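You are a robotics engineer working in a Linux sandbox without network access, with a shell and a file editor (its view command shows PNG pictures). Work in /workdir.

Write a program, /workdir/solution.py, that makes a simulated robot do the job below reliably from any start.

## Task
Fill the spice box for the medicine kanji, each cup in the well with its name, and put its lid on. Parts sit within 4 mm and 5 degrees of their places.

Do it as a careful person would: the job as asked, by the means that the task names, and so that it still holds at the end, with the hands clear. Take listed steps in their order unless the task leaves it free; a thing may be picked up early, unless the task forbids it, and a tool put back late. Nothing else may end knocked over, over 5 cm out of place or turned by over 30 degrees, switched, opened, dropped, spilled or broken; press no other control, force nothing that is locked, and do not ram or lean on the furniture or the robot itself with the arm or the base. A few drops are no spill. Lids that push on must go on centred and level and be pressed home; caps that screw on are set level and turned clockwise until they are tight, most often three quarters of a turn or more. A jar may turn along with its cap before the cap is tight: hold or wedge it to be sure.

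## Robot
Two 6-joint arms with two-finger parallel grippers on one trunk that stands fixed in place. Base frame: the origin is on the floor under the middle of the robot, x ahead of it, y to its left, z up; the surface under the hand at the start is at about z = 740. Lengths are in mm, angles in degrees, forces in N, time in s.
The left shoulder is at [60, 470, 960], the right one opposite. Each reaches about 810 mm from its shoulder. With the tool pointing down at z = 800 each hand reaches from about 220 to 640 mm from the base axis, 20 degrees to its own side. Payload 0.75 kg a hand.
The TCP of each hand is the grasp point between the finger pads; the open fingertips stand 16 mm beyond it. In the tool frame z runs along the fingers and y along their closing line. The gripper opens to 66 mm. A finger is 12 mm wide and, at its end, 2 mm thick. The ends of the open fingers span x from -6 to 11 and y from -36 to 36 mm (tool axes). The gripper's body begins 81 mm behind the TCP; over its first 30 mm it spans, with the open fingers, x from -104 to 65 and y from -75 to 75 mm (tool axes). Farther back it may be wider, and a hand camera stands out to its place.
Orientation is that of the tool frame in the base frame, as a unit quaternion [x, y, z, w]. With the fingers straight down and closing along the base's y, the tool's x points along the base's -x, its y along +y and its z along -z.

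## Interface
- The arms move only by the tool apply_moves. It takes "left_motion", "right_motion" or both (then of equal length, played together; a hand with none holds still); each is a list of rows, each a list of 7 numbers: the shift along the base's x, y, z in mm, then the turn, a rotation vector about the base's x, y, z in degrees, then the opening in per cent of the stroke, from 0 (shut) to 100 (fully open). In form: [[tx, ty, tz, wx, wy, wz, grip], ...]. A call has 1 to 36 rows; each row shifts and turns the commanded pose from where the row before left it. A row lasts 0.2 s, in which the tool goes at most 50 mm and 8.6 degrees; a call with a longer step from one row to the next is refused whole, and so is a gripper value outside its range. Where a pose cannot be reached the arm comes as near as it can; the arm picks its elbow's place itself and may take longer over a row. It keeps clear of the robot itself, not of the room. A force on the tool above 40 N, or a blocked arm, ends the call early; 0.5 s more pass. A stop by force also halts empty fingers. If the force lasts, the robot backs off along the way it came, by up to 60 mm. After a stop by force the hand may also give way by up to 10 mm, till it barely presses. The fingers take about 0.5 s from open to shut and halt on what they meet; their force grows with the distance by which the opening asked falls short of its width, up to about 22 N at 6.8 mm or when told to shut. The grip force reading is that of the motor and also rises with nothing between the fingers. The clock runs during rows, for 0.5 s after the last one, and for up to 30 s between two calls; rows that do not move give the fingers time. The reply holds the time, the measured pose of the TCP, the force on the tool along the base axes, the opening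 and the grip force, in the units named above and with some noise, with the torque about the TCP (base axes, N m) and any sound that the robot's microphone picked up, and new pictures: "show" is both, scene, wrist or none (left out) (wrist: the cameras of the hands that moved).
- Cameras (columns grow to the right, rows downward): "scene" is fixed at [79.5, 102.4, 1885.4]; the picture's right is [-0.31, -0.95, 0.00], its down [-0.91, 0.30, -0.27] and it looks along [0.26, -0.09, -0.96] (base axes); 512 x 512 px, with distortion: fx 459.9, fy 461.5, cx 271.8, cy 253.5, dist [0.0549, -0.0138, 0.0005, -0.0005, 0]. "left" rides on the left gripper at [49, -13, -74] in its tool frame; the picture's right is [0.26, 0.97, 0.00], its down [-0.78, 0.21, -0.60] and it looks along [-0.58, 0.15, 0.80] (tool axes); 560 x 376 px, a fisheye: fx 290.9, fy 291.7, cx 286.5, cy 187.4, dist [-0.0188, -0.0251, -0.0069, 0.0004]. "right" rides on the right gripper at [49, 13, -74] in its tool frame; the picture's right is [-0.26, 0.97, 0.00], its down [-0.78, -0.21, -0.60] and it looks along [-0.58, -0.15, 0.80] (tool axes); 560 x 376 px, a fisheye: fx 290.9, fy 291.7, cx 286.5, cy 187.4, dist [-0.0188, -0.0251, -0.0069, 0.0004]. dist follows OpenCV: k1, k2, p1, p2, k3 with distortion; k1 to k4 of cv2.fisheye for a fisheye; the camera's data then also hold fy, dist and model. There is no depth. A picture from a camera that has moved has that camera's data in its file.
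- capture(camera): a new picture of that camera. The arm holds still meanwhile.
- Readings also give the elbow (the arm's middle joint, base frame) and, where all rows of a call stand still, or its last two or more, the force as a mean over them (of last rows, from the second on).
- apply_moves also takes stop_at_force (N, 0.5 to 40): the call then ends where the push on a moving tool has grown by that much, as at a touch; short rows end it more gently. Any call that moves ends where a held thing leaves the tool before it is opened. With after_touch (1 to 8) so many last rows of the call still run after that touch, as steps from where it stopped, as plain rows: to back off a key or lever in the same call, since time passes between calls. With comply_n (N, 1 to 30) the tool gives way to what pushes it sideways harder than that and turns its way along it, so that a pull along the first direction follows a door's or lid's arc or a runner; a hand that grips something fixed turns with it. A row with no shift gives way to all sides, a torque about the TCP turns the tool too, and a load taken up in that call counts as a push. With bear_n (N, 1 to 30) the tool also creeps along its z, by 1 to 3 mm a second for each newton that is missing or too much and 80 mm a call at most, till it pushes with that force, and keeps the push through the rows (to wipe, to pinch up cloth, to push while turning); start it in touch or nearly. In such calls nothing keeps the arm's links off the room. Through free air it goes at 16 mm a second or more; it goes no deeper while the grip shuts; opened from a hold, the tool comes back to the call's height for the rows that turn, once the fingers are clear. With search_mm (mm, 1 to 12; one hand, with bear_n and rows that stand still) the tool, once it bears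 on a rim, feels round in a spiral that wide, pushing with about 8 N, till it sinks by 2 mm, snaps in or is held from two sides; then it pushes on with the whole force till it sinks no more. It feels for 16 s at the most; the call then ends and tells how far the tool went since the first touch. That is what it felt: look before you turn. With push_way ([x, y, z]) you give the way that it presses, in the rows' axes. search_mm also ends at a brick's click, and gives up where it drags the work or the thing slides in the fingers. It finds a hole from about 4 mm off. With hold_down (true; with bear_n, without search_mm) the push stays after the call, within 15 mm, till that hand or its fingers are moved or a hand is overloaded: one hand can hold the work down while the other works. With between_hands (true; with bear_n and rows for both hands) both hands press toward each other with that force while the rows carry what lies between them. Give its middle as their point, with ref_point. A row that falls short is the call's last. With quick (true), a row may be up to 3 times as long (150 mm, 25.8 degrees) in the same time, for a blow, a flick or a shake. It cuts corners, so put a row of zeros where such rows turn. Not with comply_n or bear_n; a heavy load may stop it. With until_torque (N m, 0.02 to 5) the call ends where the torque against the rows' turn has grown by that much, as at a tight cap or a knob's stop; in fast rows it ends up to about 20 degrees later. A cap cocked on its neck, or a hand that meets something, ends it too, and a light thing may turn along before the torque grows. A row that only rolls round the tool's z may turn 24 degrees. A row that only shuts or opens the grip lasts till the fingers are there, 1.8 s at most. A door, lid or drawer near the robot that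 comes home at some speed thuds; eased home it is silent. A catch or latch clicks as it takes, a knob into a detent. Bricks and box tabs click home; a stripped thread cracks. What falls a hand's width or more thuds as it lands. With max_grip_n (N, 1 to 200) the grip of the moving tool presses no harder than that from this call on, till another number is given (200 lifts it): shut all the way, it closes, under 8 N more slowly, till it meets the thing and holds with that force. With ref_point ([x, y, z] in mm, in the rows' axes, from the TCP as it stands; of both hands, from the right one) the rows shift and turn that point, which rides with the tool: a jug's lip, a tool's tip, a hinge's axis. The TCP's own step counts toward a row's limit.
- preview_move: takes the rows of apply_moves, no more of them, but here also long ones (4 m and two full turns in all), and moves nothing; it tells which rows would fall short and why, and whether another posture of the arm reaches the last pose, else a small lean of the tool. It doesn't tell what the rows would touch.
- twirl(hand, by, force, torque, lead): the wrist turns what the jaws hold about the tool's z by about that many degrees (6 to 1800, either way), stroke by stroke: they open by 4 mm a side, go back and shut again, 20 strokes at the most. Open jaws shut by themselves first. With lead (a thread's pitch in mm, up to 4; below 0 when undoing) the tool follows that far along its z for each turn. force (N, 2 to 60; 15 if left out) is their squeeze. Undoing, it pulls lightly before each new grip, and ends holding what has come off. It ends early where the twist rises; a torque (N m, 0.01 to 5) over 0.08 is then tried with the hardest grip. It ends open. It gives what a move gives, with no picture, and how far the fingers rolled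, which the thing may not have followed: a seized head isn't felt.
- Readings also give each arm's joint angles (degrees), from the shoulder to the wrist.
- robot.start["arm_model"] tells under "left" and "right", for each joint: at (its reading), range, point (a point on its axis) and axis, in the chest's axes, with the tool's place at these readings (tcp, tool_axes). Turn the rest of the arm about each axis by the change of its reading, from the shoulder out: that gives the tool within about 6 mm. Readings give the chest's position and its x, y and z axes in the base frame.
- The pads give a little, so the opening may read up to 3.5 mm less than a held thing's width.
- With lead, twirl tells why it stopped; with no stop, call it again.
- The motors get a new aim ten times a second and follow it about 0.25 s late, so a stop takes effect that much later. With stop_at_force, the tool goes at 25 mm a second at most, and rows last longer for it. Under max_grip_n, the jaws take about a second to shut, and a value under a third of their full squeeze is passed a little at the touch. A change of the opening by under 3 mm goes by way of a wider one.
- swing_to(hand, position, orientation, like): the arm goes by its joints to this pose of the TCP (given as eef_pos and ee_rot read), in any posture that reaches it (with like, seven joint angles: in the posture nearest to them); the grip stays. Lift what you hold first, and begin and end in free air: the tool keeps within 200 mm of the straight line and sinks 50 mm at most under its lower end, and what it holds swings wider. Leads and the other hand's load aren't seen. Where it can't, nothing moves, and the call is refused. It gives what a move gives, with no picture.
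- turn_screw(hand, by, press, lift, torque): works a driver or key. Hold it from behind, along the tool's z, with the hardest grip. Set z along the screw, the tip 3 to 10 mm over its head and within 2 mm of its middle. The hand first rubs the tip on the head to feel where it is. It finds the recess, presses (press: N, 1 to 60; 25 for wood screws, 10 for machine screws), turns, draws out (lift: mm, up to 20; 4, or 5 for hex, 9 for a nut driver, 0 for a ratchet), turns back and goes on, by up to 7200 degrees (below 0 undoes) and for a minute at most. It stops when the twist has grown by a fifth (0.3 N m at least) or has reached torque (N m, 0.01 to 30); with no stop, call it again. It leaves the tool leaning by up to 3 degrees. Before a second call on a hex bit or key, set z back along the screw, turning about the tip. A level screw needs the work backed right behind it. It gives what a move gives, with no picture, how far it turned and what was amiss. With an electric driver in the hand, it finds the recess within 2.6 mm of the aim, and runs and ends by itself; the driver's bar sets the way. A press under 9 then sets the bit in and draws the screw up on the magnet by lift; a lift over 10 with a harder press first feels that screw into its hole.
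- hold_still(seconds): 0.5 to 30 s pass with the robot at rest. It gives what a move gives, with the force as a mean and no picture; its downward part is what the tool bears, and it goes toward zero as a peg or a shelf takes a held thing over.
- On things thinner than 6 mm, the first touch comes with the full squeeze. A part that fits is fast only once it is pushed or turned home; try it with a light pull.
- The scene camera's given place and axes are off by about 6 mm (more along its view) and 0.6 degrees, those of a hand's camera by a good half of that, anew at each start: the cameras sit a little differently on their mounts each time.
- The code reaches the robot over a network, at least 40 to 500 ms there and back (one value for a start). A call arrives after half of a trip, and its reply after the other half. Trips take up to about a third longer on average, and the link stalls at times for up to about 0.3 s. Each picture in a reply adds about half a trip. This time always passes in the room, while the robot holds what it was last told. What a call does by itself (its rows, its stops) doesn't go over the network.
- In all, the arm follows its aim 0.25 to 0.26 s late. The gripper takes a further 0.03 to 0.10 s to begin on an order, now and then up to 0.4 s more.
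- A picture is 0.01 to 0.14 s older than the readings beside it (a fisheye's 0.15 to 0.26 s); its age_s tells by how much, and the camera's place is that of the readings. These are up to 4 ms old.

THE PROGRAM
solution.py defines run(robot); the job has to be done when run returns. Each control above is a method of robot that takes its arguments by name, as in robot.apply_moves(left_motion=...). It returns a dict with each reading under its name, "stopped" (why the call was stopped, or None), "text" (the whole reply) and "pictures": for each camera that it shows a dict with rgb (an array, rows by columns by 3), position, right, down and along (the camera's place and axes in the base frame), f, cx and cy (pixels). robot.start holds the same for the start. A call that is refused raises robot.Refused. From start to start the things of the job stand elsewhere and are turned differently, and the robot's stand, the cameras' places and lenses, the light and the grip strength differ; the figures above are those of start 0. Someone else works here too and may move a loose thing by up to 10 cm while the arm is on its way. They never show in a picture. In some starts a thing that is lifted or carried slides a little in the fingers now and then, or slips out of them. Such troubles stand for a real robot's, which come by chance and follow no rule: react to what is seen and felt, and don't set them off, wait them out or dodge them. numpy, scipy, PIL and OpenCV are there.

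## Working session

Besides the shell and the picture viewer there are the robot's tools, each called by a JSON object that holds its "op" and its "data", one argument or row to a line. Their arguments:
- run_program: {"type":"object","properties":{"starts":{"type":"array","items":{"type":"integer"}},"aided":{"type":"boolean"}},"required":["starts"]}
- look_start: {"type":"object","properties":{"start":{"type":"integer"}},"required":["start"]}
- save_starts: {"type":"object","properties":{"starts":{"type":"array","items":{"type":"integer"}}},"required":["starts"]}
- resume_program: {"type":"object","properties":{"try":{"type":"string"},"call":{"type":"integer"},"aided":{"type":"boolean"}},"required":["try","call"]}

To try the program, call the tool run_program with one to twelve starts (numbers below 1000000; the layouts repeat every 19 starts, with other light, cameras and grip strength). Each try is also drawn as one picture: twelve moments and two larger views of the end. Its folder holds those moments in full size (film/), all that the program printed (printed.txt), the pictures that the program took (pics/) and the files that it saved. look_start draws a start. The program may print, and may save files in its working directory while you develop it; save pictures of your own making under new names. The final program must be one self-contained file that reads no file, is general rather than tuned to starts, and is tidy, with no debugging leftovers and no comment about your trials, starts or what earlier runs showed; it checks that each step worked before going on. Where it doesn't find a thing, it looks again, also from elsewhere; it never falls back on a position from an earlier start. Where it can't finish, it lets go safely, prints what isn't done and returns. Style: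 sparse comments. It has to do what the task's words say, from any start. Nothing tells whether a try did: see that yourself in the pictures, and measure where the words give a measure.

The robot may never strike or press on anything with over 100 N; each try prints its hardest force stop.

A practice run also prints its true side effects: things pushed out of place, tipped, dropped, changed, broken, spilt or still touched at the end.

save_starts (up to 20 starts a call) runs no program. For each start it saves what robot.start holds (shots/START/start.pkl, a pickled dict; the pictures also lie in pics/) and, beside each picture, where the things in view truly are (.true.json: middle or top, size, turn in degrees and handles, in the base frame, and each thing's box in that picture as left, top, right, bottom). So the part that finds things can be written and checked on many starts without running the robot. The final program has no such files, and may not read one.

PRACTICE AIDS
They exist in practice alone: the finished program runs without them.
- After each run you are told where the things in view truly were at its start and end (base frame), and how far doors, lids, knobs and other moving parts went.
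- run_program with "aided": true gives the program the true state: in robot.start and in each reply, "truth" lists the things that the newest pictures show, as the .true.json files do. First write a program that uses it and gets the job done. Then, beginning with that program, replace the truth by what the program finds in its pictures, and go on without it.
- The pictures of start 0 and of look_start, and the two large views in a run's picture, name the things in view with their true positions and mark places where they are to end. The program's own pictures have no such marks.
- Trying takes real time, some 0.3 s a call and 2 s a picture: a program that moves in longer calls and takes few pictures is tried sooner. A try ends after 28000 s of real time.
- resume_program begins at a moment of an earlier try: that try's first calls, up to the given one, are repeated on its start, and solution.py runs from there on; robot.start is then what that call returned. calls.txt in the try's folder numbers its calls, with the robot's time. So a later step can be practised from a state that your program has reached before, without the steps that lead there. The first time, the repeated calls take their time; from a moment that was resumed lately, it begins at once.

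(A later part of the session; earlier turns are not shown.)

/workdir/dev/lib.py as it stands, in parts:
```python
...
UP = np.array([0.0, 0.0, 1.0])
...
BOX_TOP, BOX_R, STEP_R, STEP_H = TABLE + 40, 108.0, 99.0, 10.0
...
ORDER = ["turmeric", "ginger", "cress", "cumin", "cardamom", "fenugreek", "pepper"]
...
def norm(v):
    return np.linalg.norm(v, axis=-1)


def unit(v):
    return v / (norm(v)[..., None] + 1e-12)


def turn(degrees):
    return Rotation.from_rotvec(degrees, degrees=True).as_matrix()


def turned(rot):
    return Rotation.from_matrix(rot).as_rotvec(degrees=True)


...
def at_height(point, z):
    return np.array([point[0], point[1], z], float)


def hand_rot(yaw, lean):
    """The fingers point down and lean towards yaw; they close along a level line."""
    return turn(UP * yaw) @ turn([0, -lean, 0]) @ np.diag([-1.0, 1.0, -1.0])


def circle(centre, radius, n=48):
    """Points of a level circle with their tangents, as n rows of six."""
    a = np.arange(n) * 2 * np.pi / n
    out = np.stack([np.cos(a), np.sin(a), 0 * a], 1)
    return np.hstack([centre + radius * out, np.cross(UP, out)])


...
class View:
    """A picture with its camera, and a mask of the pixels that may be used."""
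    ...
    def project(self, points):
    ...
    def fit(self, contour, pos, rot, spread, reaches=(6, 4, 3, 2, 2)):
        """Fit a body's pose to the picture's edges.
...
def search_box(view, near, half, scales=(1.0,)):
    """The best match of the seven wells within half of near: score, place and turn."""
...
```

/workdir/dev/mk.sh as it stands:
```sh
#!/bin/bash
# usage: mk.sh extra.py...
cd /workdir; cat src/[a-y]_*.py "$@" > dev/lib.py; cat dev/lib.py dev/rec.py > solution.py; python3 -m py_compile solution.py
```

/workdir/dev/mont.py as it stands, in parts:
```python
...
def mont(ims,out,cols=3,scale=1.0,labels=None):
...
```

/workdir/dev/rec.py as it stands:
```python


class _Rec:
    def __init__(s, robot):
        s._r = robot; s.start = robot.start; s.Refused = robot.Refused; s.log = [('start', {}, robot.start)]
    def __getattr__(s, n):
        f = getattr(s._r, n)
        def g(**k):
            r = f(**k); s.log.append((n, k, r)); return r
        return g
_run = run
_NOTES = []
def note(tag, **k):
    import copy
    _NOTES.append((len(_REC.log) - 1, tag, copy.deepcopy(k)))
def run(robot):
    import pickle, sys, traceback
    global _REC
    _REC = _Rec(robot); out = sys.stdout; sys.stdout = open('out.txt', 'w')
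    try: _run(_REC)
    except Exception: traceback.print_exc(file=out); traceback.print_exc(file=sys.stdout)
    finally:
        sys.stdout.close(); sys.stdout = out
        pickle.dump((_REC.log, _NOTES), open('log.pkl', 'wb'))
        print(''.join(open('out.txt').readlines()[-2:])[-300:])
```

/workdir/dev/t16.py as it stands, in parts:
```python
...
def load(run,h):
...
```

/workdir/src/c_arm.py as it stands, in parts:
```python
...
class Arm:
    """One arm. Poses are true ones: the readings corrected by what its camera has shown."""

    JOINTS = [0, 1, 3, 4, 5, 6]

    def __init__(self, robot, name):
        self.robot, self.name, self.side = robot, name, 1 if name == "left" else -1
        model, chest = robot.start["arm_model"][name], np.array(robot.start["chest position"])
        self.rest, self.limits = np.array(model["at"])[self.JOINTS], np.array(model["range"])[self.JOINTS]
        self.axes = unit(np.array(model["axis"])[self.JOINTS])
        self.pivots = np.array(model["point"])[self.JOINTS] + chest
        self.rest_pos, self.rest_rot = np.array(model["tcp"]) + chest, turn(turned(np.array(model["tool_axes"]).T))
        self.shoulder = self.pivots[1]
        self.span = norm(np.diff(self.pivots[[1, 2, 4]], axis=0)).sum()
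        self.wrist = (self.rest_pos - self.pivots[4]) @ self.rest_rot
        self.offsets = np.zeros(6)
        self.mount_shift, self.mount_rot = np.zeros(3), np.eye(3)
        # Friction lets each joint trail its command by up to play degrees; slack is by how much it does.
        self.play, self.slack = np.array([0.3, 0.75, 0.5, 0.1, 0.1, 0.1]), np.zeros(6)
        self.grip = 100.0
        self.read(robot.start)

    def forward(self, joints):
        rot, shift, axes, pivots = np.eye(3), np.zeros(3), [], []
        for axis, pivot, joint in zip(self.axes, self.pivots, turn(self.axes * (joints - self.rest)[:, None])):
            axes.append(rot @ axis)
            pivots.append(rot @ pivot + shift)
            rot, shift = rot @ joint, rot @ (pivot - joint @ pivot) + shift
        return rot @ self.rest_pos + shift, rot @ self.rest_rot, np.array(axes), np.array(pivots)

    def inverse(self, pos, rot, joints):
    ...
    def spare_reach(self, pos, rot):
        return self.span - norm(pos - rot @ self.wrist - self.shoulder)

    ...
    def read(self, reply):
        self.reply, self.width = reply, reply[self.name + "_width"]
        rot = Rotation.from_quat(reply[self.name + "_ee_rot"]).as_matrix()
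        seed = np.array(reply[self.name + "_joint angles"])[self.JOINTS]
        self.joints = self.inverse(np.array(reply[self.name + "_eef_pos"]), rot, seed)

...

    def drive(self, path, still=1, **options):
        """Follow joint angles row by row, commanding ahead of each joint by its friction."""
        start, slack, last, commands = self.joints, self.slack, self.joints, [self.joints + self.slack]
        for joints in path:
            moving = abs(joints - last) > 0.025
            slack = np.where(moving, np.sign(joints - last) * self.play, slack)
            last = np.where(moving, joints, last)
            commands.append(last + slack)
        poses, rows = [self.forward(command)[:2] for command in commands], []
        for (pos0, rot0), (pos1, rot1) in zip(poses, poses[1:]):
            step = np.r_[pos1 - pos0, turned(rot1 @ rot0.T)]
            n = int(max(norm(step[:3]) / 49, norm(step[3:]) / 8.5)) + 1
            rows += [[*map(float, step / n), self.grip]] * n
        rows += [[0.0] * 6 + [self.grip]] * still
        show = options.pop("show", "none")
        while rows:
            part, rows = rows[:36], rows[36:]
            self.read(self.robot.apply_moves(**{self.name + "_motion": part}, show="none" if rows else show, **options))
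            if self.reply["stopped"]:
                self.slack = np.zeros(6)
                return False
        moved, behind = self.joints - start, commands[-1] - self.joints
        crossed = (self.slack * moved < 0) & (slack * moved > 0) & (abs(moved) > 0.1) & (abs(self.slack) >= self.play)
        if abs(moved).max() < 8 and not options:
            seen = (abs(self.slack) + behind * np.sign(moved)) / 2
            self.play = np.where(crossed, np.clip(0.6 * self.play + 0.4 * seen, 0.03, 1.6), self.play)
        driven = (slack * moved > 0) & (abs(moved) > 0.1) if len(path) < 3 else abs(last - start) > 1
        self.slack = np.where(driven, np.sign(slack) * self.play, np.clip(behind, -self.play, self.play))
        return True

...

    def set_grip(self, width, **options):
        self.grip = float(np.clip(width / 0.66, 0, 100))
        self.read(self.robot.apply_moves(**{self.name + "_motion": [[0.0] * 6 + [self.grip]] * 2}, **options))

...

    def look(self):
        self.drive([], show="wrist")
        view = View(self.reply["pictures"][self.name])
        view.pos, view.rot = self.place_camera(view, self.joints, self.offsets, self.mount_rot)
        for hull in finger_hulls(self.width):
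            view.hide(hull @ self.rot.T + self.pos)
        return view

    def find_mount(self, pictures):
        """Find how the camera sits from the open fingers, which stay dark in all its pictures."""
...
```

```bash
cd /workdir; python3 - <<'E'
s=open('src/c_arm.py').read()
a=s.index("    def drive(self"); b=s.index("    def set_grip")
s=s[:a]+'''    def drive(self, path, still=1, show="none", **options):
        """Follow joint angles row by row; a joint that turns back is first sent across its friction."""
        last, commands = self.joints, [self.joints + self.way * self.PLAY]
        for joints in path:
            back = (last - joints) * self.way > self.NOTICE
            self.way = np.where(back, -self.way, self.way)
            last = np.where((joints - last) * self.way > 0, joints, last)
            commands.append(joints + self.way * self.PLAY)
        poses, rows = [self.forward(command)[:2] for command in commands], []
        for (pos0, rot0), (pos1, rot1) in zip(poses, poses[1:]):
            step = np.r_[pos1 - pos0, turned(rot1 @ rot0.T)]
            n = int(max(norm(step[:3]) / 49, norm(step[3:]) / 8.5)) + 1
            rows += [[*map(float, step / n), self.grip]] * n
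        rows += [[0.0] * 6 + [self.grip]] * still
        while rows:
            part, rows = rows[:36], rows[36:]
            self.read(self.robot.apply_moves(**{self.name + "_motion": part}, show="none" if rows else show, **options))
            if self.reply["stopped"]:
                return False
        return True

    def move(self, *poses, step=40.0, **options):
        """Go in straight lines through poses (place, turn). False where the arm was stopped."""
        here, facing, path = self.pos, self.rot, [self.joints + self.offsets]
        for pos, rot in poses:
            twist = turned(rot @ facing.T)
            n = int(max(norm(pos - here) / step, norm(twist) / 7)) + 1
            for u in np.arange(1, n + 1) / n:
                path.append(self.inverse(here + u * (pos - here), turn(u * twist) @ facing, path[-1]))
            here, facing = pos, rot
        return self.drive(np.array(path[1:]) - self.offsets, **options)

    def above(self, goal, height):
        """A point of the slanted line down to goal along which no big joint turns back."""
        out = unit(at_height(goal - self.shoulder, 0))
        return goal + height * (UP + 0.12 * out + 0.15 * self.side * np.cross(UP, out))

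    def come_down(self, goal, rot, heights):
        return all(self.move((self.above(goal, height), rot), step=12) for height in heights)

'''+s[b:]
s=s.replace('''    JOINTS = [0, 1, 3, 4, 5, 6]
''','''    JOINTS = [0, 1, 3, 4, 5, 6]
    PLAY = np.array([0.2, 0.55, 0.35, 0, 0, 0])
    NOTICE = np.array([0.1, 0.3, 0.5, 0, 0, 0])
''')
s=s.replace('''        # Friction lets each joint trail its command by up to play degrees; slack is by how much it does.
        self.play, self.slack = np.array([0.3, 0.75, 0.5, 0.1, 0.1, 0.1]), np.zeros(6)
        self.grip = 100.0
''','''        self.way, self.grip = np.ones(6), 100.0
''')
s=s.replace('''    def look(self):
        self.drive([], show="wrist")
''','''    def look(self, *poses, **options):
        self.move(*poses, still=2 if poses else 1, show="wrist", **options) or self.drive([], show="wrist")
''')
open('src/c_arm.py','w').write(s)
E
cat > dev/x3.py <<'E'

def viewpoint(arm, target, swing, lean, distance):
    """A reachable pose from which the camera has target in the free part of its picture."""
    for lean in np.arange(lean, 40.0, 2):
        rot = hand_rot(arm.bearing(target) + swing, lean)
        pos = target - rot @ (np.array([49, -13 * arm.side, -74]) + distance * np.array([-0.41, 0, 0.91]))
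        if arm.spare_reach(pos, rot) > 15:
            break
    return pos, rot


def park(arm):
    arm.move((at_height(arm.pos, max(arm.pos[2], 950)), arm.rot),
             (np.array([320.0, 380.0 * arm.side, 980.0]), hand_rot(-20 * arm.side, 0)))


def sight_box(view, near, half):
    score, pos, rot = search_box(view, near, half, (0.94, 1.0, 1.06))
    pos, rot, q = view.fit(box_edges, pos, rot, [15] * 3 + [6] * 3, (10, 8, 6, 4, 3, 2, 2))
    return score, pos, rot, q


def calibrate(arm, near):
    pictures, views = [], []
    for swing, lean, distance in ((0, -5, 290), (-30, 10, 230), (0, 25, 210), (30, 5, 230)):
        view = arm.look(viewpoint(arm, near, swing, lean, distance))
        score, p, r, q = sight_box(view, near, 150 if not views else 50)
        print(arm.name, 'score %.2f q %.2f' % (score, q), p.round(1))
        near = at_height(p, BOX_TOP)
        pictures.append(arm.reply["pictures"][arm.name])
        views.append((arm.joints, View(pictures[-1]), (p - view.pos) @ view.rot, view.rot.T @ r))
        note('cal', arm=arm.name)
    print('mount', arm.find_mount(pictures), arm.mount_shift)
    x, worst = arm.calibrate(views)
    print(x.round(2), worst)
    arm.offsets, arm.mount_rot = x[:6], turn(x[6:9]) @ arm.mount_rot
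    return at_height(x[9:11], BOX_TOP), x[11]


def state(arm):
    return dict(arm=arm.name, offsets=arm.offsets, mount_shift=arm.mount_shift, mount_rot=arm.mount_rot)


def run(robot):
    np.set_printoptions(precision=2, suppress=True, linewidth=200)
    left, right = Arm(robot, 'left'), Arm(robot, 'right')
    park(left)
    box, yaw = calibrate(right, np.array([420, -80, BOX_TOP]))
    note('calibrated', box=box, yaw=yaw, **state(right))
    def polar(arm, bearing, radius, z, lean):
        return at_height(arm.shoulder + turn(UP * bearing) @ [radius, 0, 0], z), hand_rot(bearing, lean)
    truth = {t['name']: t for t in robot.start['truth']}
    right.look(polar(right, 12, 310, 1020, -10)); note('lid', arm='right')
    truth.update({t['name']: t for t in right.reply['truth']})
    lid = np.array(truth['spice box lid']['centre'])
    right.look((at_height(lid, 880), hand_rot(right.bearing(lid), 0))); note('lidclose', arm='right')
    park(right)
    box, yaw = calibrate(left, box)
    note('calibrated', box=box, yaw=yaw, **state(left))
    for bearing, radius in ((-42, 470), (-15, 470), (5, 290), (-25, 270), (-52, 290)):
        left.look(polar(left, bearing, radius, 990, -12)); note('survey', arm='left')
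        truth.update({t['name']: t for t in left.reply['truth']})
    k = int(box[0])
    for name, lean in zip((ORDER * 2)[k % 7:][:3], (10, 20, 27)):
        cup = np.array(truth[name + ' cup']['centre']) + 23 * UP
        for lean in range(lean, 32):
            rot = hand_rot(left.bearing(cup), lean)
            if left.spare_reach(cup + 60 * UP, rot) > 8: break
        if norm((cup - left.shoulder)[:2]) < 330: rot = hand_rot(left.bearing(cup), 5)
        goal = cup + 25 * UP
        left.look((at_height(left.pos, 880), left.rot), (left.above(goal, 60), rot), (left.above(goal, 35), rot)); note('close', arm='left', name=name)
        for h in (20, 10, 4, 0):
            left.come_down(goal, rot, [h]); print(name, lean, h, (left.pos - left.above(goal, h)) @ turn(UP * left.bearing(cup)), turned(left.rot @ rot.T))
    print('done'); print()
E
dev/mk.sh dev/x3.py
```

```text
(no output)
```

{"op": "run_program", "data": {
  "starts": [1,3,7,8,9,10],
  "aided": true
}}

```text
start 1: the program ran to its end; ended at 75 s after 32 calls; force stops 0; side effects: none; picture: runs/008_start1/film.png
truly, at the start (base frame, mm): spice box middle [417.0, -83.0, 760.0], turned -100.0 degrees; turmeric cup middle [397.0, 115.0, 767.0], turned -93.0 degrees; cumin cup middle [366.0, 290.0, 767.0], turned 142.0 degrees; cress cup middle [482.0, 200.0, 767.0], turned -79.0 degrees; ginger cup middle [312.0, 115.0, 767.0], turned -86.0 degrees; pepper cup middle [501.0, 383.0, 763.0], turned 121.0 degrees; fenugreek cup middle [581.0, 219.0, 763.0], turned 172.0 degrees; cardamom cup middle [624.0, 337.0, 763.0], turned -115.0 degrees; spice box lid middle [386.0, -376.0, 775.0], turned -141.0 degrees; chilli cup middle [397.0, 200.0, 767.0], turned -100.0 degrees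; mustard cup middle [312.0, 200.0, 767.0], turned -93.0 degrees; cream tray middle [397.0, 200.0, 745.0], turned -90.0 degrees; leaflet middle [670.0, -98.0, 873.0], turned -90.0 degrees; paste cup middle [697.0, 215.0, 776.0], turned -90.0 degrees
truly, at the end (base frame, mm): spice box middle [417.0, -83.0, 760.0], turned -100.0 degrees; turmeric cup middle [397.0, 115.0, 767.0], turned -93.0 degrees; cumin cup middle [366.0, 290.0, 767.0], turned 142.0 degrees; cress cup middle [482.0, 200.0, 767.0], turned -79.0 degrees; ginger cup middle [312.0, 115.0, 767.0], turned -86.0 degrees; pepper cup middle [501.0, 383.0, 763.0], turned 121.0 degrees; fenugreek cup middle [581.0, 219.0, 763.0], turned 172.0 degrees; cardamom cup middle [624.0, 337.0, 763.0], turned -115.0 degrees; spice box lid middle [386.0, -376.0, 775.0], turned -141.0 degrees; chilli cup middle [397.0, 200.0, 767.0], turned -100.0 degrees; cream tray middle [397.0, 200.0, 745.0], turned -90.0 degrees; mustard cup middle [312.0, 200.0, 767.0], turned -93.0 degrees; paste cup middle [697.0, 215.0, 776.0], turned -90.0 degrees; leaflet middle [670.0, -98.0, 873.0], turned -90.0 degrees
done

start 3: the program ran to its end; ended at 68 s after 32 calls; force stops 0; side effects: none; picture: runs/008_start3/film.png
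truly, at the start (base frame, mm): spice box middle [418.0, -58.0, 760.0], turned 95.0 degrees; turmeric cup middle [293.0, 307.0, 767.0], turned -8.0 degrees; cumin cup middle [414.0, 335.0, 767.0], turned 62.0 degrees; cress cup middle [590.0, 388.0, 763.0], turned 121.0 degrees; ginger cup middle [295.0, 153.0, 767.0], turned -91.0 degrees; pepper cup middle [612.0, 254.0, 763.0], turned 108.0 degrees; fenugreek cup middle [475.0, 252.0, 767.0], turned -39.0 degrees; cardamom cup middle [402.0, 437.0, 763.0], turned -9.0 degrees; spice box lid middle [401.0, -375.0, 775.0], turned 20.0 degrees; mustard cup middle [302.0, 237.0, 767.0], turned -98.0 degrees; chilli cup middle [387.0, 231.0, 767.0], turned -105.0 degrees; cream tray middle [387.0, 231.0, 745.0], turned -95.0 degrees; leaflet middle [682.0, -20.0, 873.0], turned -92.0 degrees
truly, at the end (base frame, mm): spice box middle [418.0, -58.0, 760.0], turned 95.0 degrees; turmeric cup middle [363.0, 300.0, 767.0], turned -9.0 degrees; cumin cup middle [414.0, 335.0, 767.0], turned 62.0 degrees; cress cup middle [590.0, 388.0, 763.0], turned 121.0 degrees; ginger cup middle [295.0, 153.0, 767.0], turned -91.0 degrees; pepper cup middle [612.0, 254.0, 763.0], turned 108.0 degrees; fenugreek cup middle [475.0, 252.0, 767.0], turned -39.0 degrees; cardamom cup middle [402.0, 437.0, 763.0], turned -9.0 degrees; spice box lid middle [401.0, -375.0, 775.0], turned 20.0 degrees; paste cup middle [697.0, 265.0, 776.0], turned -90.0 degrees; small cooker middle [782.0, 375.0, 794.0], turned -90.0 degrees; chilli cup middle [387.0, 231.0, 767.0], turned -105.0 degrees; cream tray middle [387.0, 231.0, 745.0], turned -95.0 degrees; mustard cup middle [302.0, 237.0, 767.0], turned -98.0 degrees; leaflet middle [682.0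, -20.0, 873.0], turned -92.0 degrees
done

start 7: the program ran to its end; ended at 75 s after 32 calls; force stops 0; side effects: none; picture: runs/008_start7/film.png
truly, at the start (base frame, mm): spice box middle [471.0, -152.0, 760.0], turned -92.0 degrees; turmeric cup middle [518.0, 366.0, 763.0], turned 178.0 degrees; cumin cup middle [356.0, 217.0, 767.0], turned 117.0 degrees; cress cup middle [327.0, 359.0, 763.0], turned -144.0 degrees; ginger cup middle [337.0, 51.0, 767.0], turned -164.0 degrees; pepper cup middle [505.0, 185.0, 767.0], turned -17.0 degrees; fenugreek cup middle [485.0, 38.0, 767.0], turned 116.0 degrees; cardamom cup middle [432.0, 211.0, 767.0], turned -75.0 degrees; spice box lid middle [517.0, -507.0, 775.0], turned 20.0 degrees; mustard cup middle [352.0, 121.0, 767.0], turned -89.0 degrees; chilli cup middle [437.0, 126.0, 767.0], turned -96.0 degrees; cream tray middle [437.0, 126.0, 745.0], turned -86.0 degrees
truly, at the end (base frame, mm): spice box middle [471.0, -152.0, 760.0], turned -92.0 degrees; turmeric cup middle [518.0, 366.0, 763.0], turned 178.0 degrees; cumin cup middle [356.0, 217.0, 767.0], turned 117.0 degrees; cress cup middle [327.0, 359.0, 763.0], turned -144.0 degrees; ginger cup middle [337.0, 51.0, 767.0], turned -164.0 degrees; pepper cup middle [505.0, 185.0, 767.0], turned -17.0 degrees; fenugreek cup middle [485.0, 38.0, 767.0], turned 116.0 degrees; cardamom cup middle [432.0, 211.0, 767.0], turned -75.0 degrees; spice box lid middle [517.0, -507.0, 775.0], turned 20.0 degrees; mustard cup middle [352.0, 121.0, 767.0], turned -89.0 degrees; chilli cup middle [437.0, 126.0, 767.0], turned -96.0 degrees; cream tray middle [437.0, 126.0, 745.0], turned -86.0 degrees
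done

start 8: the program ran to its end; ended at 68 s after 32 calls; force stops 0; side effects: none; picture: runs/008_start8/film.png
truly, at the start (base frame, mm): spice box middle [431.0, -176.0, 760.0], turned 92.0 degrees; turmeric cup middle [397.0, 42.0, 767.0], turned -93.0 degrees; cumin cup middle [292.0, 212.0, 767.0], turned -9.0 degrees; cress cup middle [605.0, 151.0, 763.0], turned -67.0 degrees; ginger cup middle [298.0, 43.0, 767.0], turned 40.0 degrees; pepper cup middle [419.0, 296.0, 763.0], turned 160.0 degrees; fenugreek cup middle [486.0, 129.0, 767.0], turned -115.0 degrees; cardamom cup middle [363.0, 212.0, 767.0], turned -102.0 degrees; spice box lid middle [458.0, -516.0, 775.0], turned -108.0 degrees; mustard cup middle [312.0, 127.0, 767.0], turned -93.0 degrees; chilli cup middle [397.0, 127.0, 767.0], turned -100.0 degrees; cream tray middle [397.0, 127.0, 745.0], turned -90.0 degrees; leaflet middle [677.0, -139.0, 873.0], turned -93.0 degrees
truly, at the end (base frame, mm): spice box middle [431.0, -176.0, 760.0], turned 92.0 degrees; turmeric cup middle [397.0, 42.0, 767.0], turned -93.0 degrees; cumin cup middle [292.0, 212.0, 767.0], turned -9.0 degrees; cress cup middle [605.0, 151.0, 763.0], turned -67.0 degrees; ginger cup middle [298.0, 43.0, 767.0], turned 40.0 degrees; pepper cup middle [419.0, 296.0, 763.0], turned 160.0 degrees; fenugreek cup middle [486.0, 129.0, 767.0], turned -115.0 degrees; cardamom cup middle [363.0, 212.0, 767.0], turned -102.0 degrees; spice box lid middle [458.0, -516.0, 775.0], turned -108.0 degrees; chilli cup middle [397.0, 127.0, 767.0], turned -100.0 degrees; mustard cup middle [312.0, 127.0, 767.0], turned -93.0 degrees; cream tray middle [397.0, 127.0, 745.0], turned -90.0 degrees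; paste cup middle [697.0, 165.0, 776.0], turned -90.0 degrees; small cooker middle [782.0, 275.0, 794.0], turned -90.0 degrees
done

start 9: the program ran to its end; ended at 65 s after 32 calls; force stops 0; side effects: none; picture: runs/008_start9/film.png
truly, at the start (base frame, mm): spice box middle [424.0, -101.0, 760.0], turned -87.0 degrees; turmeric cup middle [403.0, 122.0, 767.0], turned -102.0 degrees; cumin cup middle [406.0, 443.0, 763.0], turned -102.0 degrees; cress cup middle [482.0, 200.0, 767.0], turned -79.0 degrees; ginger cup middle [300.0, 286.0, 767.0], turned -41.0 degrees; pepper cup middle [449.0, 280.0, 767.0], turned 61.0 degrees; fenugreek cup middle [599.0, 182.0, 763.0], turned -49.0 degrees; cardamom cup middle [505.0, 384.0, 763.0], turned 96.0 degrees; spice box lid middle [430.0, -420.0, 775.0], turned -110.0 degrees; mustard cup middle [312.0, 200.0, 767.0], turned -93.0 degrees; chilli cup middle [397.0, 200.0, 767.0], turned -100.0 degrees; cream tray middle [397.0, 200.0, 745.0], turned -90.0 degrees
truly, at the end (base frame, mm): spice box middle [424.0, -101.0, 760.0], turned -87.0 degrees; turmeric cup middle [403.0, 122.0, 767.0], turned -102.0 degrees; cumin cup middle [406.0, 443.0, 763.0], turned -102.0 degrees; cress cup middle [482.0, 200.0, 767.0], turned -79.0 degrees; ginger cup middle [300.0, 286.0, 767.0], turned -41.0 degrees; pepper cup middle [449.0, 280.0, 767.0], turned 61.0 degrees; fenugreek cup middle [599.0, 182.0, 763.0], turned -49.0 degrees; cardamom cup middle [505.0, 384.0, 763.0], turned 96.0 degrees; spice box lid middle [430.0, -420.0, 775.0], turned -110.0 degrees; chilli cup middle [397.0, 200.0, 767.0], turned -100.0 degrees; cream tray middle [397.0, 200.0, 745.0], turned -90.0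 degrees; mustard cup middle [312.0, 200.0, 767.0], turned -93.0 degrees; paste cup middle [697.0, 215.0, 776.0], turned -90.0 degrees; small cooker middle [782.0, 325.0, 794.0], turned -90.0 degrees; leaflet middle [690.0, -86.0, 873.0], turned -88.0 degrees
done

start 10: the program ran to its end; ended at 64 s after 32 calls; force stops 0; side effects: none; picture: runs/008_start10/film.png
truly, at the start (base frame, mm): spice box middle [478.0, -60.0, 760.0], turned -108.0 degrees; turmeric cup middle [636.0, 254.0, 763.0], turned 147.0 degrees; cumin cup middle [627.0, 338.0, 763.0], turned 133.0 degrees; cress cup middle [499.0, 324.0, 767.0], turned 135.0 degrees; ginger cup middle [399.0, 322.0, 767.0], turned 158.0 degrees; pepper cup middle [316.0, 464.0, 763.0], turned -5.0 degrees; fenugreek cup middle [480.0, 156.0, 767.0], turned 16.0 degrees; cardamom cup middle [466.0, 493.0, 763.0], turned -149.0 degrees; spice box lid middle [511.0, -382.0, 775.0], turned -172.0 degrees; mustard cup middle [347.0, 237.0, 767.0], turned -94.0 degrees; chilli cup middle [432.0, 235.0, 767.0], turned -101.0 degrees; cream tray middle [432.0, 235.0, 745.0], turned -91.0 degrees
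truly, at the end (base frame, mm): spice box middle [478.0, -60.0, 760.0], turned -108.0 degrees; turmeric cup middle [636.0, 254.0, 763.0], turned 147.0 degrees; cumin cup middle [627.0, 338.0, 763.0], turned 133.0 degrees; cress cup middle [499.0, 324.0, 767.0], turned 135.0 degrees; ginger cup middle [399.0, 322.0, 767.0], turned 158.0 degrees; pepper cup middle [316.0, 464.0, 763.0], turned -5.0 degrees; fenugreek cup middle [480.0, 156.0, 767.0], turned 16.0 degrees; cardamom cup middle [466.0, 493.0, 763.0], turned -149.0 degrees; spice box lid middle [511.0, -382.0, 775.0], turned -172.0 degrees; mustard cup middle [347.0, 237.0, 767.0], turned -94.0 degrees; chilli cup middle [432.0, 235.0, 767.0], turned -101.0 degrees; cream tray middle [432.0, 235.0, 745.0], turned -91.0 degrees
done
```

```bash
cd /workdir; cat runs/008_start{1,3,7}/out.txt
```

```text
right score 0.69 q 0.85 [429.7 -94.9 783.3]
right score 0.64 q 0.92 [424.  -86.1 786.9]
right score 0.62 q 0.85 [409.2 -81.8 781.7]
right score 0.68 q 0.88 [421.3 -90.5 779.4]
mount 1.0 [ 1.72 -1.87  4.04]
[  0.     1.22  -1.67   4.66  -0.29  -1.27  -0.13  -0.46  -0.01 413.47 -65.73  22.24] 2.6356342335393874
left score 0.63 q 0.88 [409.4 -69.9 781.8]
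left score 0.68 q 0.84 [413.5 -71.6 783.4]
left score 0.68 q 0.82 [419.2 -68.7 775.6]
left score 0.66 q 0.85 [412.1 -69.4 781.6]
mount 1.0 [-2.75 -0.61  3.15]
[  0.     0.34   0.04  -1.87  -3.18   0.84  -0.08   0.01  -0.   432.8  -80.95  19.81] 1.6528064252948602
fenugreek 10 20 [-1.62  0.79 -3.94] [ 0.43  0.5  -0.15]
fenugreek 10 10 [1.61 0.9  2.39] [-0.26 -0.16  0.24]
fenugreek 10 4 [ 0.03 -0.99 -0.81] [-0.12 -0.08 -0.03]
fenugreek 10 0 [ 0.19 -0.44  0.65] [ 0.04  0.12 -0.03]
pepper 20 20 [-0.66  1.03  0.59] [ 0.19 -0.14  0.11]
pepper 20 10 [-0.15  0.37 -0.58] [ 0.25 -0.15 -0.04]
pepper 20 4 [-0.37  0.16  0.87] [-0.25  0.03  0.35]
pepper 20 0 [-0.43  0.26 -0.56] [-0.1   0.25  0.12]
turmeric 27 20 [-0.47 -0.55  0.59] [-0.11 -0.18 -0.08]
turmeric 27 10 [-1.26  1.12  0.71] [-0.13 -0.16 -0.12]
turmeric 27 4 [-1.71 -0.83 -1.94] [0.12 0.33 0.38]
turmeric 27 0 [-1.55 -0.39 -1.41] [0.6  0.49 0.2 ]
done

right score 0.63 q 0.81 [416.7 -57.6 780.5]
right score 0.69 q 0.85 [415.9 -57.1 781.3]
right score 0.66 q 0.88 [416.5 -57.9 780.7]
right score 0.70 q 0.83 [417.7 -58.9 780.3]
mount 1.0 [-2.08 -0.4  -0.44]
[  0.     0.38  -0.35  -0.1    0.14  -0.05   0.12  -0.37  -0.   419.29 -56.17  35.77] 2.130455929467556
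left score 0.65 q 0.88 [415.9 -65.7 781.7]
left score 0.65 q 0.85 [414.8 -60.7 778.8]
left score 0.57 q 0.84 [407.9 -67.3 782.6]
left score 0.64 q 0.89 [415.5 -69.5 784.7]
mount 0.9821189880371094 [-4.14  4.   -0.35]
[ -0.     0.32  -0.3    2.28   1.21   1.33  -0.08   0.09  -0.   406.79 -67.88  33.42] 1.2881365147125223
turmeric 10 20 [-1.38 -0.98 -1.12] [ 0.14  0.14 -0.16]
turmeric 10 10 [ 0.97 -0.56  1.45] [-0.19  0.12  0.27]
turmeric 10 4 [-0.25  0.19  0.32] [-0.28  0.01  0.27]
turmeric 10 0 [ 0.47  0.87 -0.85] [ 0.19 -0.27 -0.14]
ginger 20 20 [-0.02 -0.31 -0.17] [ 0.22  0.17 -0.02]
ginger 20 10 [0.23 0.02 0.84] [-0.18 -0.31 -0.1 ]
ginger 20 4 [-0.5   0.34 -0.73] [-0.19  0.21  0.11]
ginger 20 0 [-0.24  0.24 -0.47] [ 0.01 -0.03  0.08]
cress 27 20 [-0.05 -2.1   0.45] [-0.09  0.15 -0.05]
cress 27 10 [-1.2   0.32 -0.92] [ 0.19 -0.24 -0.03]
cress 27 4 [-2.08  1.61 -2.59] [ 0.26  0.34 -0.02]
cress 27 0 [-1.25  1.34 -0.37] [-0.18  0.4   0.36]
done

right score 0.59 q 0.74 [ 462.9 -154.9  776.4]
right score 0.68 q 0.83 [ 468.  -156.8  775.1]
right score 0.66 q 0.89 [ 475.4 -156.7  777.7]
right score 0.71 q 0.88 [ 472.7 -149.5  780.1]
mount 1.0 [ 0.55  1.95 -4.8 ]
[  -0.      0.96   -0.75   -2.49   -0.6    -1.59    0.31   -0.54   -0.01  480.17 -156.29   27.39] 2.1285661889139
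left score 0.70 q 0.95 [ 483.1 -149.1  770.7]
left score 0.39 q 0.87 [ 471.9 -154.   760.5]
left score 0.61 q 0.81 [ 476.7 -153.1  772.8]
left score 0.62 q 0.86 [ 479.  -154.8  781.9]
mount 0.852992057800293 [-1.8   2.14  2.94]
[  -0.     -0.69    0.1     4.21   -0.45   -2.06    0.61    0.63    0.01  462.65 -169.63   26.31] 4.117174478300723
turmeric 10 20 [-3.05  0.15 -3.25] [ 0.2   0.66 -0.03]
turmeric 10 10 [ 2.18 -0.12  1.88] [-0.31 -0.21  0.24]
turmeric 10 4 [ 0.14  0.5  -0.32] [-0.34 -0.1   0.2 ]
turmeric 10 0 [-0.27 -0.6   0.02] [-0.03  0.1  -0.23]
ginger 20 20 [-0.5   2.06  0.34] [ 0.17 -0.24 -0.13]
ginger 20 10 [-0.36  0.37  0.81] [-0.15  0.02 -0.01]
ginger 20 4 [ 0.27 -0.7  -0.09] [-0.21  0.04  0.03]
ginger 20 0 [-0.04 -0.11 -0.6 ] [-0.19  0.02  0.07]
cress 27 20 [-0.01  0.31  0.5 ] [ 0.05 -0.3   0.36]
cress 27 10 [-0.21 -0.71 -0.26] [ 0.07  0.25 -0.36]
cress 27 4 [ 0.05 -0.01  0.87] [-0.14 -0.08 -0.3 ]
cress 27 0 [-0.41  0.48 -0.95] [0.07 0.24 0.33]
done
```

```bash
cd /workdir; cat > dev/ld.py <<'E'
import sys; sys.path.insert(0,'/workdir/dev')
from lib import *; from mont import mont; import pickle,types,time
np.set_printoptions(precision=2,suppress=True,linewidth=200)
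def bgr(v):
    im=v.rgb if hasattr(v,'rgb') else v['rgb']
    return np.ascontiguousarray(im[...,::-1]).astype(np.uint8)
def flip(im): return np.ascontiguousarray(im[::-1,::-1])
def draw(im,v,P,col=(0,255,0),s=1):
    for u in v.project(P[:,:3]): cv2.circle(im,tuple(np.round(((u+0.5)*s-0.5)*16).astype(int).tolist()),10,col,-1,cv2.LINE_AA,4)
class Run:
    def __init__(s,d):
        s.log,s.notes=pickle.load(open(d+'/log.pkl','rb')); s.arms={}; s.cal={}
        for h in('left','right'):
            a=Arm(types.SimpleNamespace(start=s.log[0][2]),h); a.drive=lambda *x,**k:True; s.arms[h]=a
        for i,tag,k in s.notes:
            if tag=='calibrated':
                a=s.arms[k['arm']]; a.offsets,a.mount_shift,a.mount_rot=k['offsets'].copy(),k['mount_shift'],k['mount_rot']; s.cal[k['arm']]=k
    def truth(s,i):
        T={}
        for n,k,r in s.log[:i+1]:
            if isinstance(r,dict): T.update({t['name']:t for t in r.get('truth',[])})
        return T
    def untwist(s):
        b=np.array(s.truth(3)['spice box']['centre'])
        for h,k in s.cal.items():
            a=s.arms[h]; d=a.bearing(b)-a.bearing(k['box']); a.offsets[0]+=d*a.axes[0][2]
            k['box']=turn(UP*d)@(k['box']-a.shoulder)+a.shoulder; k['yaw']+=d
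    def view(s,i,h=None):
        r=s.log[i][2]; h=h or [c for c in r['pictures'] if c!='scene'][0]; a=s.arms[h]; a.read(r); return a.look()
    def tagged(s,tag): return [(i,k) for i,t,k in s.notes if t==tag]
E
cat > dev/t17.py <<'E'
from ld import *
r=Run('runs/008_start7'); ims=[flip(bgr(r.view(i))) for t in('survey','lid','lidclose','close') for i,k in r.tagged(t)]
ims+=[flip(bgr(r.view(i))) for i,k in r.tagged('cal')[4:6]]
mont(ims,'v/a.png',3)
for st in(1,3,7,8,9,10):
    r=Run(f'runs/008_start{st}'); r.untwist(); t=r.truth(3)['spice box']
    print(st,[(h,(k['box']-t['centre'])[:2],round((k['yaw']-t['yaw']+30)%60-30,1),r.arms[h].offsets[0].round(1)) for h,k in r.cal.items()])
E
python3 dev/t17.py
```

```text
Traceback (most recent call last):
  File "/workdir/dev/t17.py", line 2, in <module>
    r=Run('runs/008_start7'); ims=[flip(bgr(r.view(i))) for t in('survey','lid','lidclose','close') for i,k in r.tagged(t)]
                                            ~~~~~~^^^
  File "/workdir/dev/ld.py", line 29, in view
    r=s.log[i][2]; h=h or [c for c in r['pictures'] if c!='scene'][0]; a=s.arms[h]; a.read(r); return a.look()
                                                                                                      ~~~~~~^^
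  File "/workdir/dev/lib.py", line 353, in look
    self.move(*poses, still=2 if poses else 1, show="wrist", **options) or self.drive([], show="wrist")
    ~~~~~~~~~^^^^^^^^^^^^^^^^^^^^^^^^^^^^^^^^^^^^^^^^^^^^^^^^^^^^^^^^^^
  File "/workdir/dev/lib.py", line 332, in move
    return self.drive(np.array(path[1:]) - self.offsets, **options)
                      ~~~~~~~~~~~~~~~~~~~^~~~~~~~~~~~~~
ValueError: operands could not be broadcast together with shapes (0,) (6,) 
```

View /workdir/v/a.png

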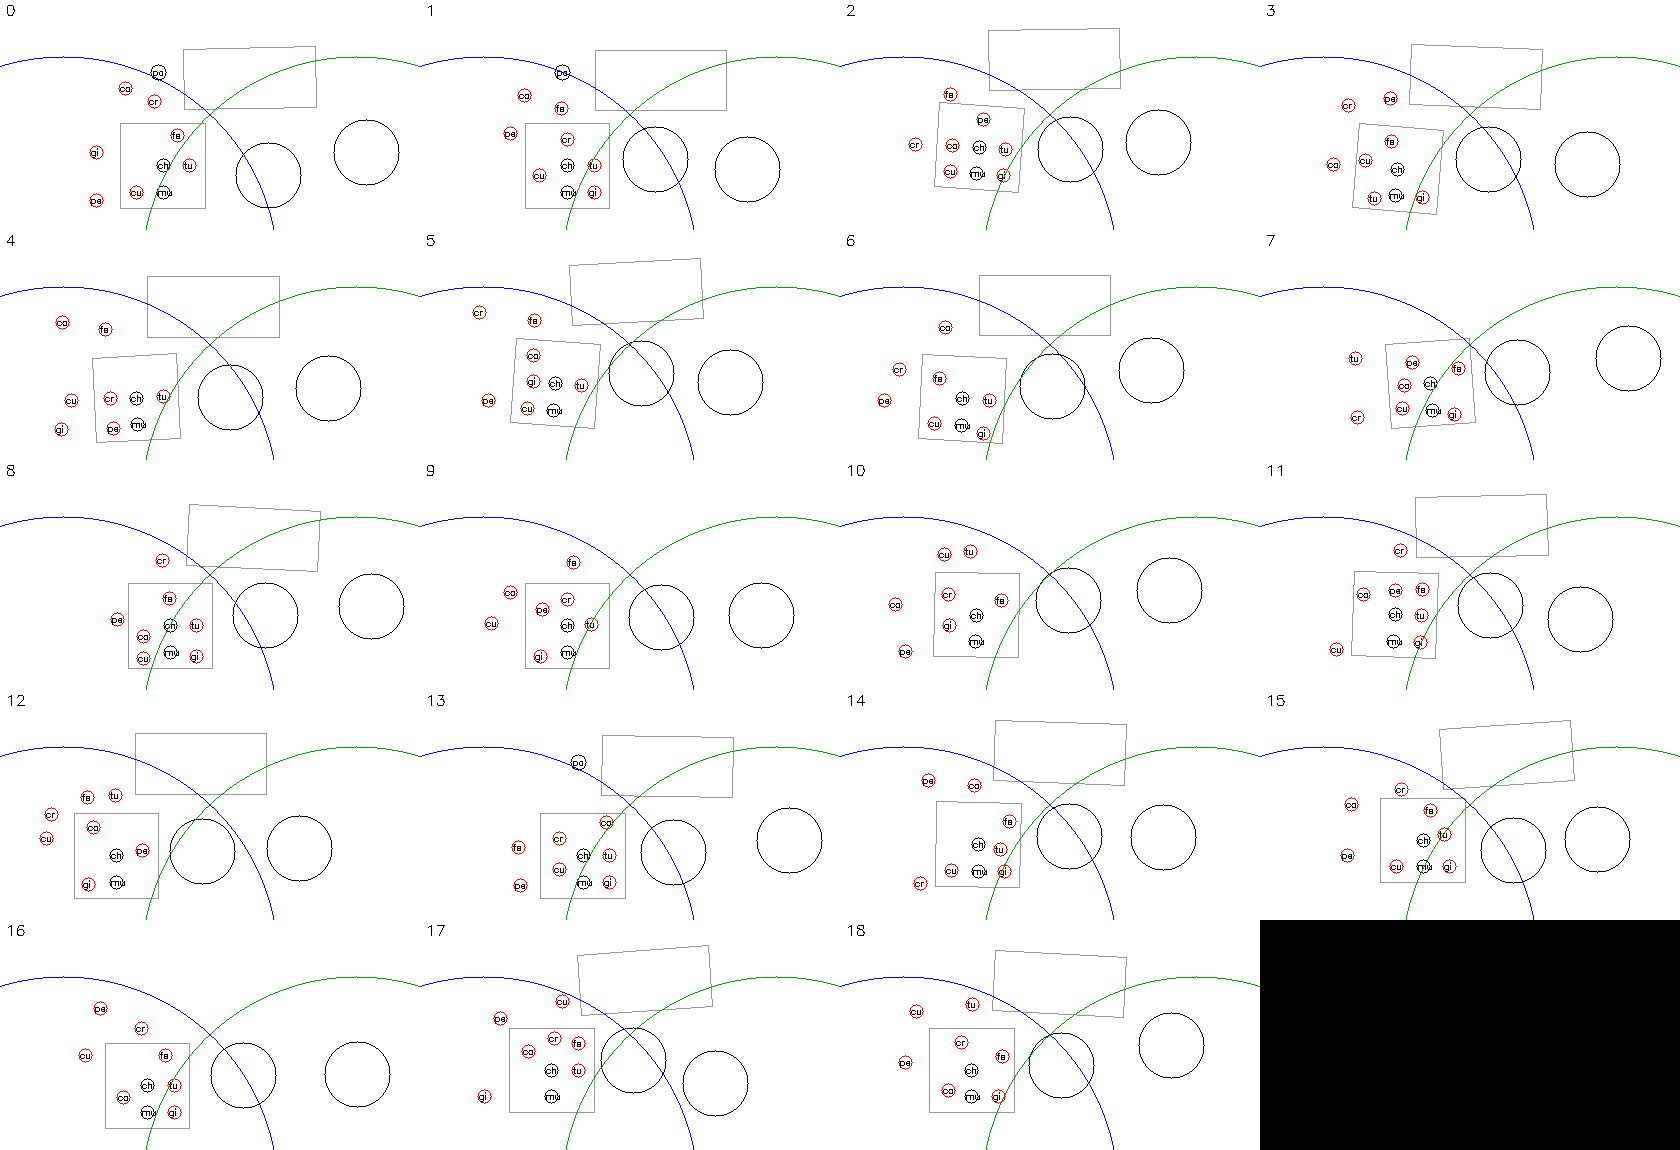

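```bash
cd /workdir; sed -i 's/self.drive(np.array(path\[1:\]) - self.offsets, \*\*options)/self.drive(np.array(path)[1:] - self.offsets, **options)/' src/c_arm.py; dev/mk.sh dev/x3.py; python3 dev/t17.py && cp v/a.png v/b.png
```

```text
1 [('right', array([7.11, 7.71]), np.float64(0.7), np.float64(-1.5)), ('left', array([ 3.8 , -5.88]), np.float64(-1.4), np.float64(1.2))]
3 [('right', array([1.46, 1.69]), np.float64(0.8), np.float64(-0.0)), ('left', array([ 1.16, -1.7 ]), np.float64(-0.3), np.float64(-1.3))]
7 [('right', array([3.73, 2.88]), np.float64(0.4), np.float64(1.0)), ('left', array([ 5.67, -8.59]), np.float64(-0.4), np.float64(-1.3))]
8 [('right', array([-0.04, -0.03]), np.float64(-0.5), np.float64(0.5)), ('left', array([-3.29,  5.72]), np.float64(-3.5), np.float64(-1.1))]
9 [('right', array([-1.4 , -1.41]), np.float64(-0.6), np.float64(-0.4)), ('left', array([-0.05,  0.07]), np.float64(-0.8), np.float64(-0.3))]
10 [('right', array([-0.57, -0.56]), np.float64(0.8), np.float64(0.4)), ('left', array([ 1.1, -1.4]), np.float64(-0.5), np.float64(-0.6))]
```

View /workdir/v/b.png

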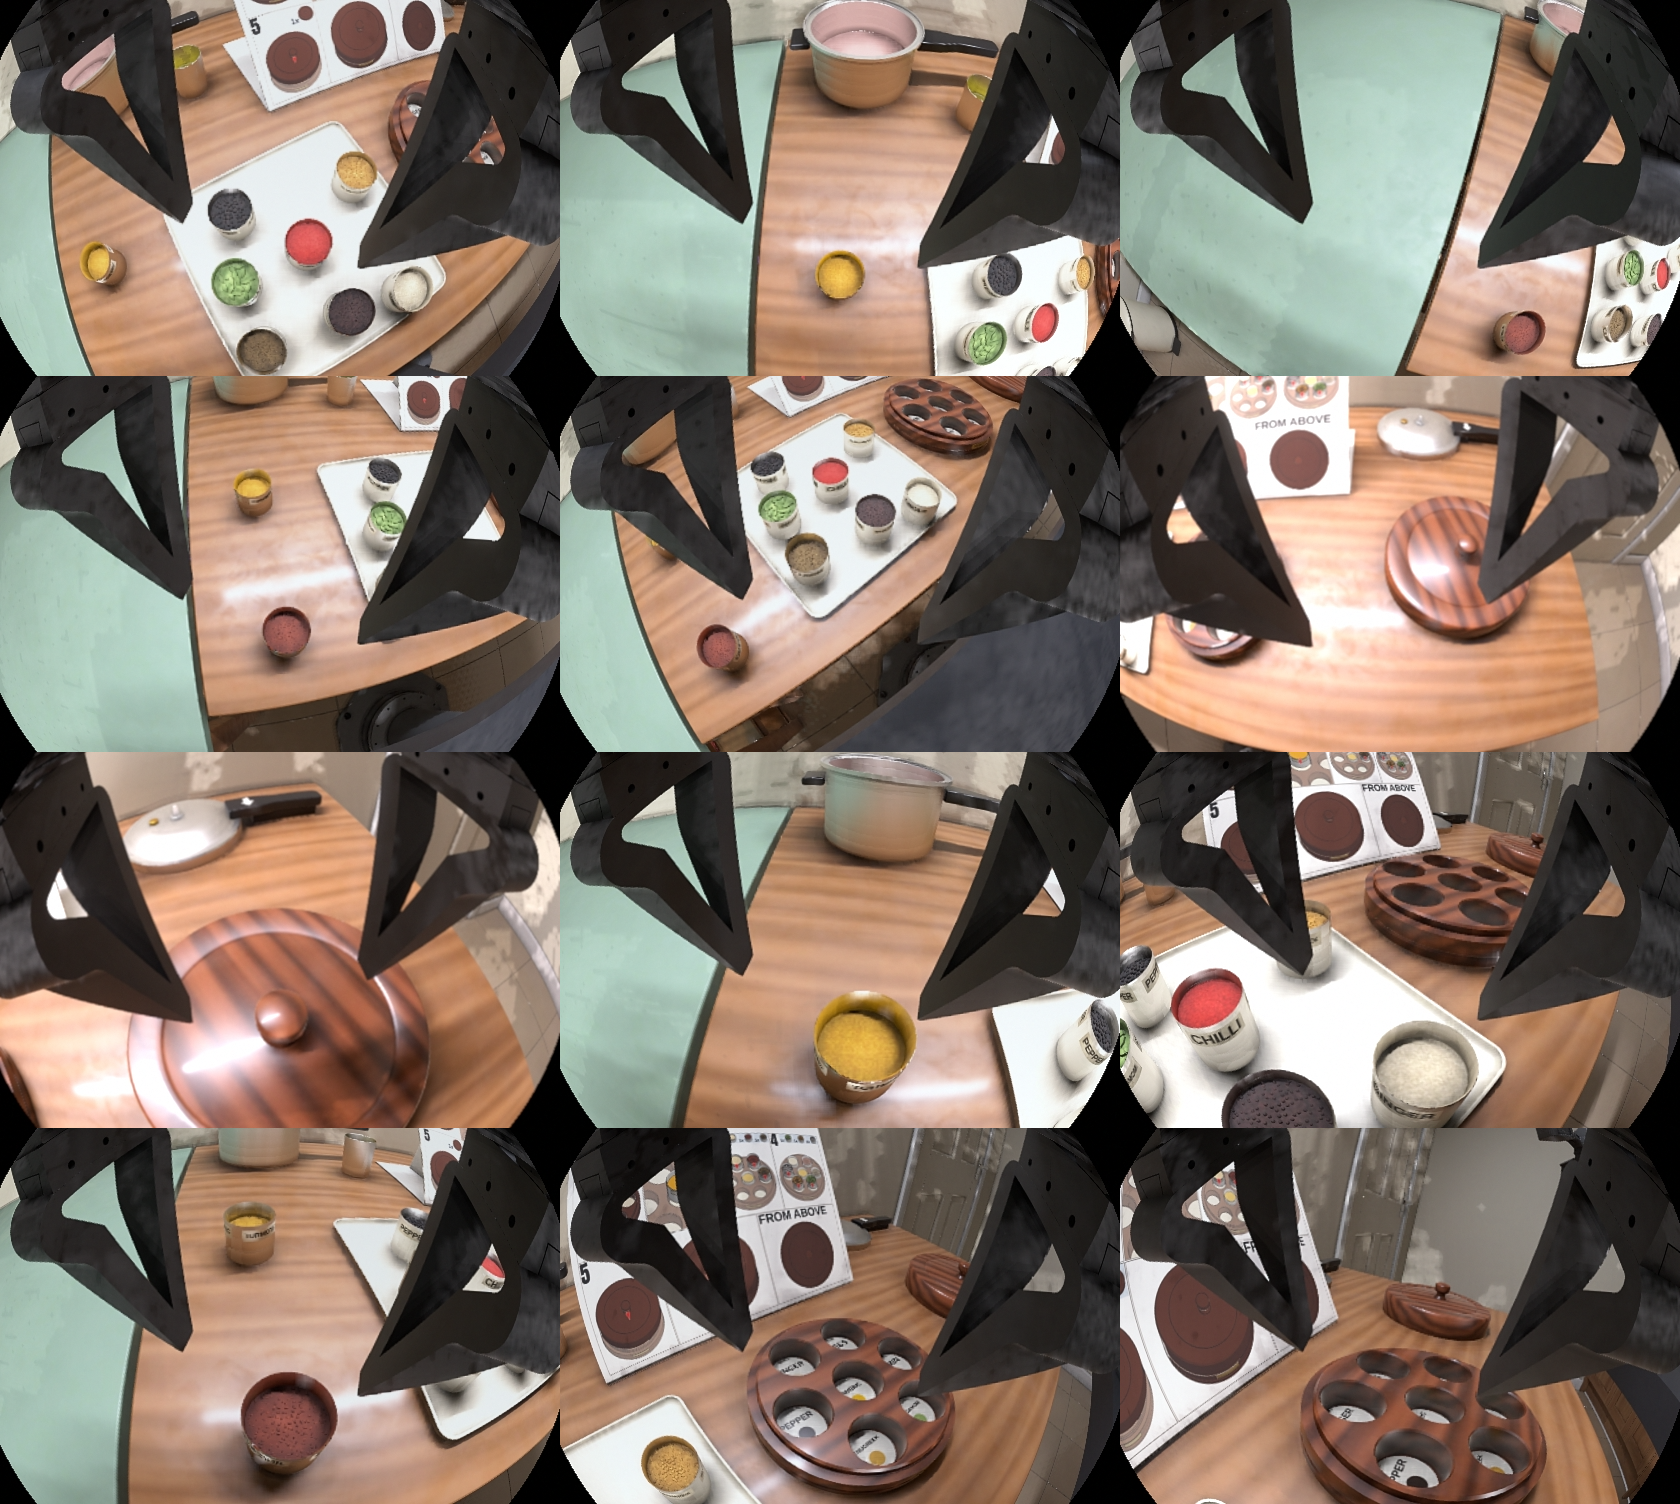

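```bash
cd /workdir; cat > dev/t18.py <<'E'
from ld import *
ims=[]
for st in(1,3,8,9):
    r=Run(f'runs/008_start{st}'); r.untwist()
    for i,k in r.tagged('close'):
        v=r.view(i); c=np.array(r.truth(i)[k['name']+' cup']['centre'])+23*UP
        u=v.project(c-12*UP); im=cv2.getRectSubPix(bgr(v),(140,140),tuple(map(float,u))); im=cv2.resize(im,None,fx=3,fy=3,interpolation=cv2.INTER_CUBIC)
        ims.append(flip(im))
mont(ims,'v/a.png',4)
E
python3 dev/t18.py
```

```text
(no output)
```

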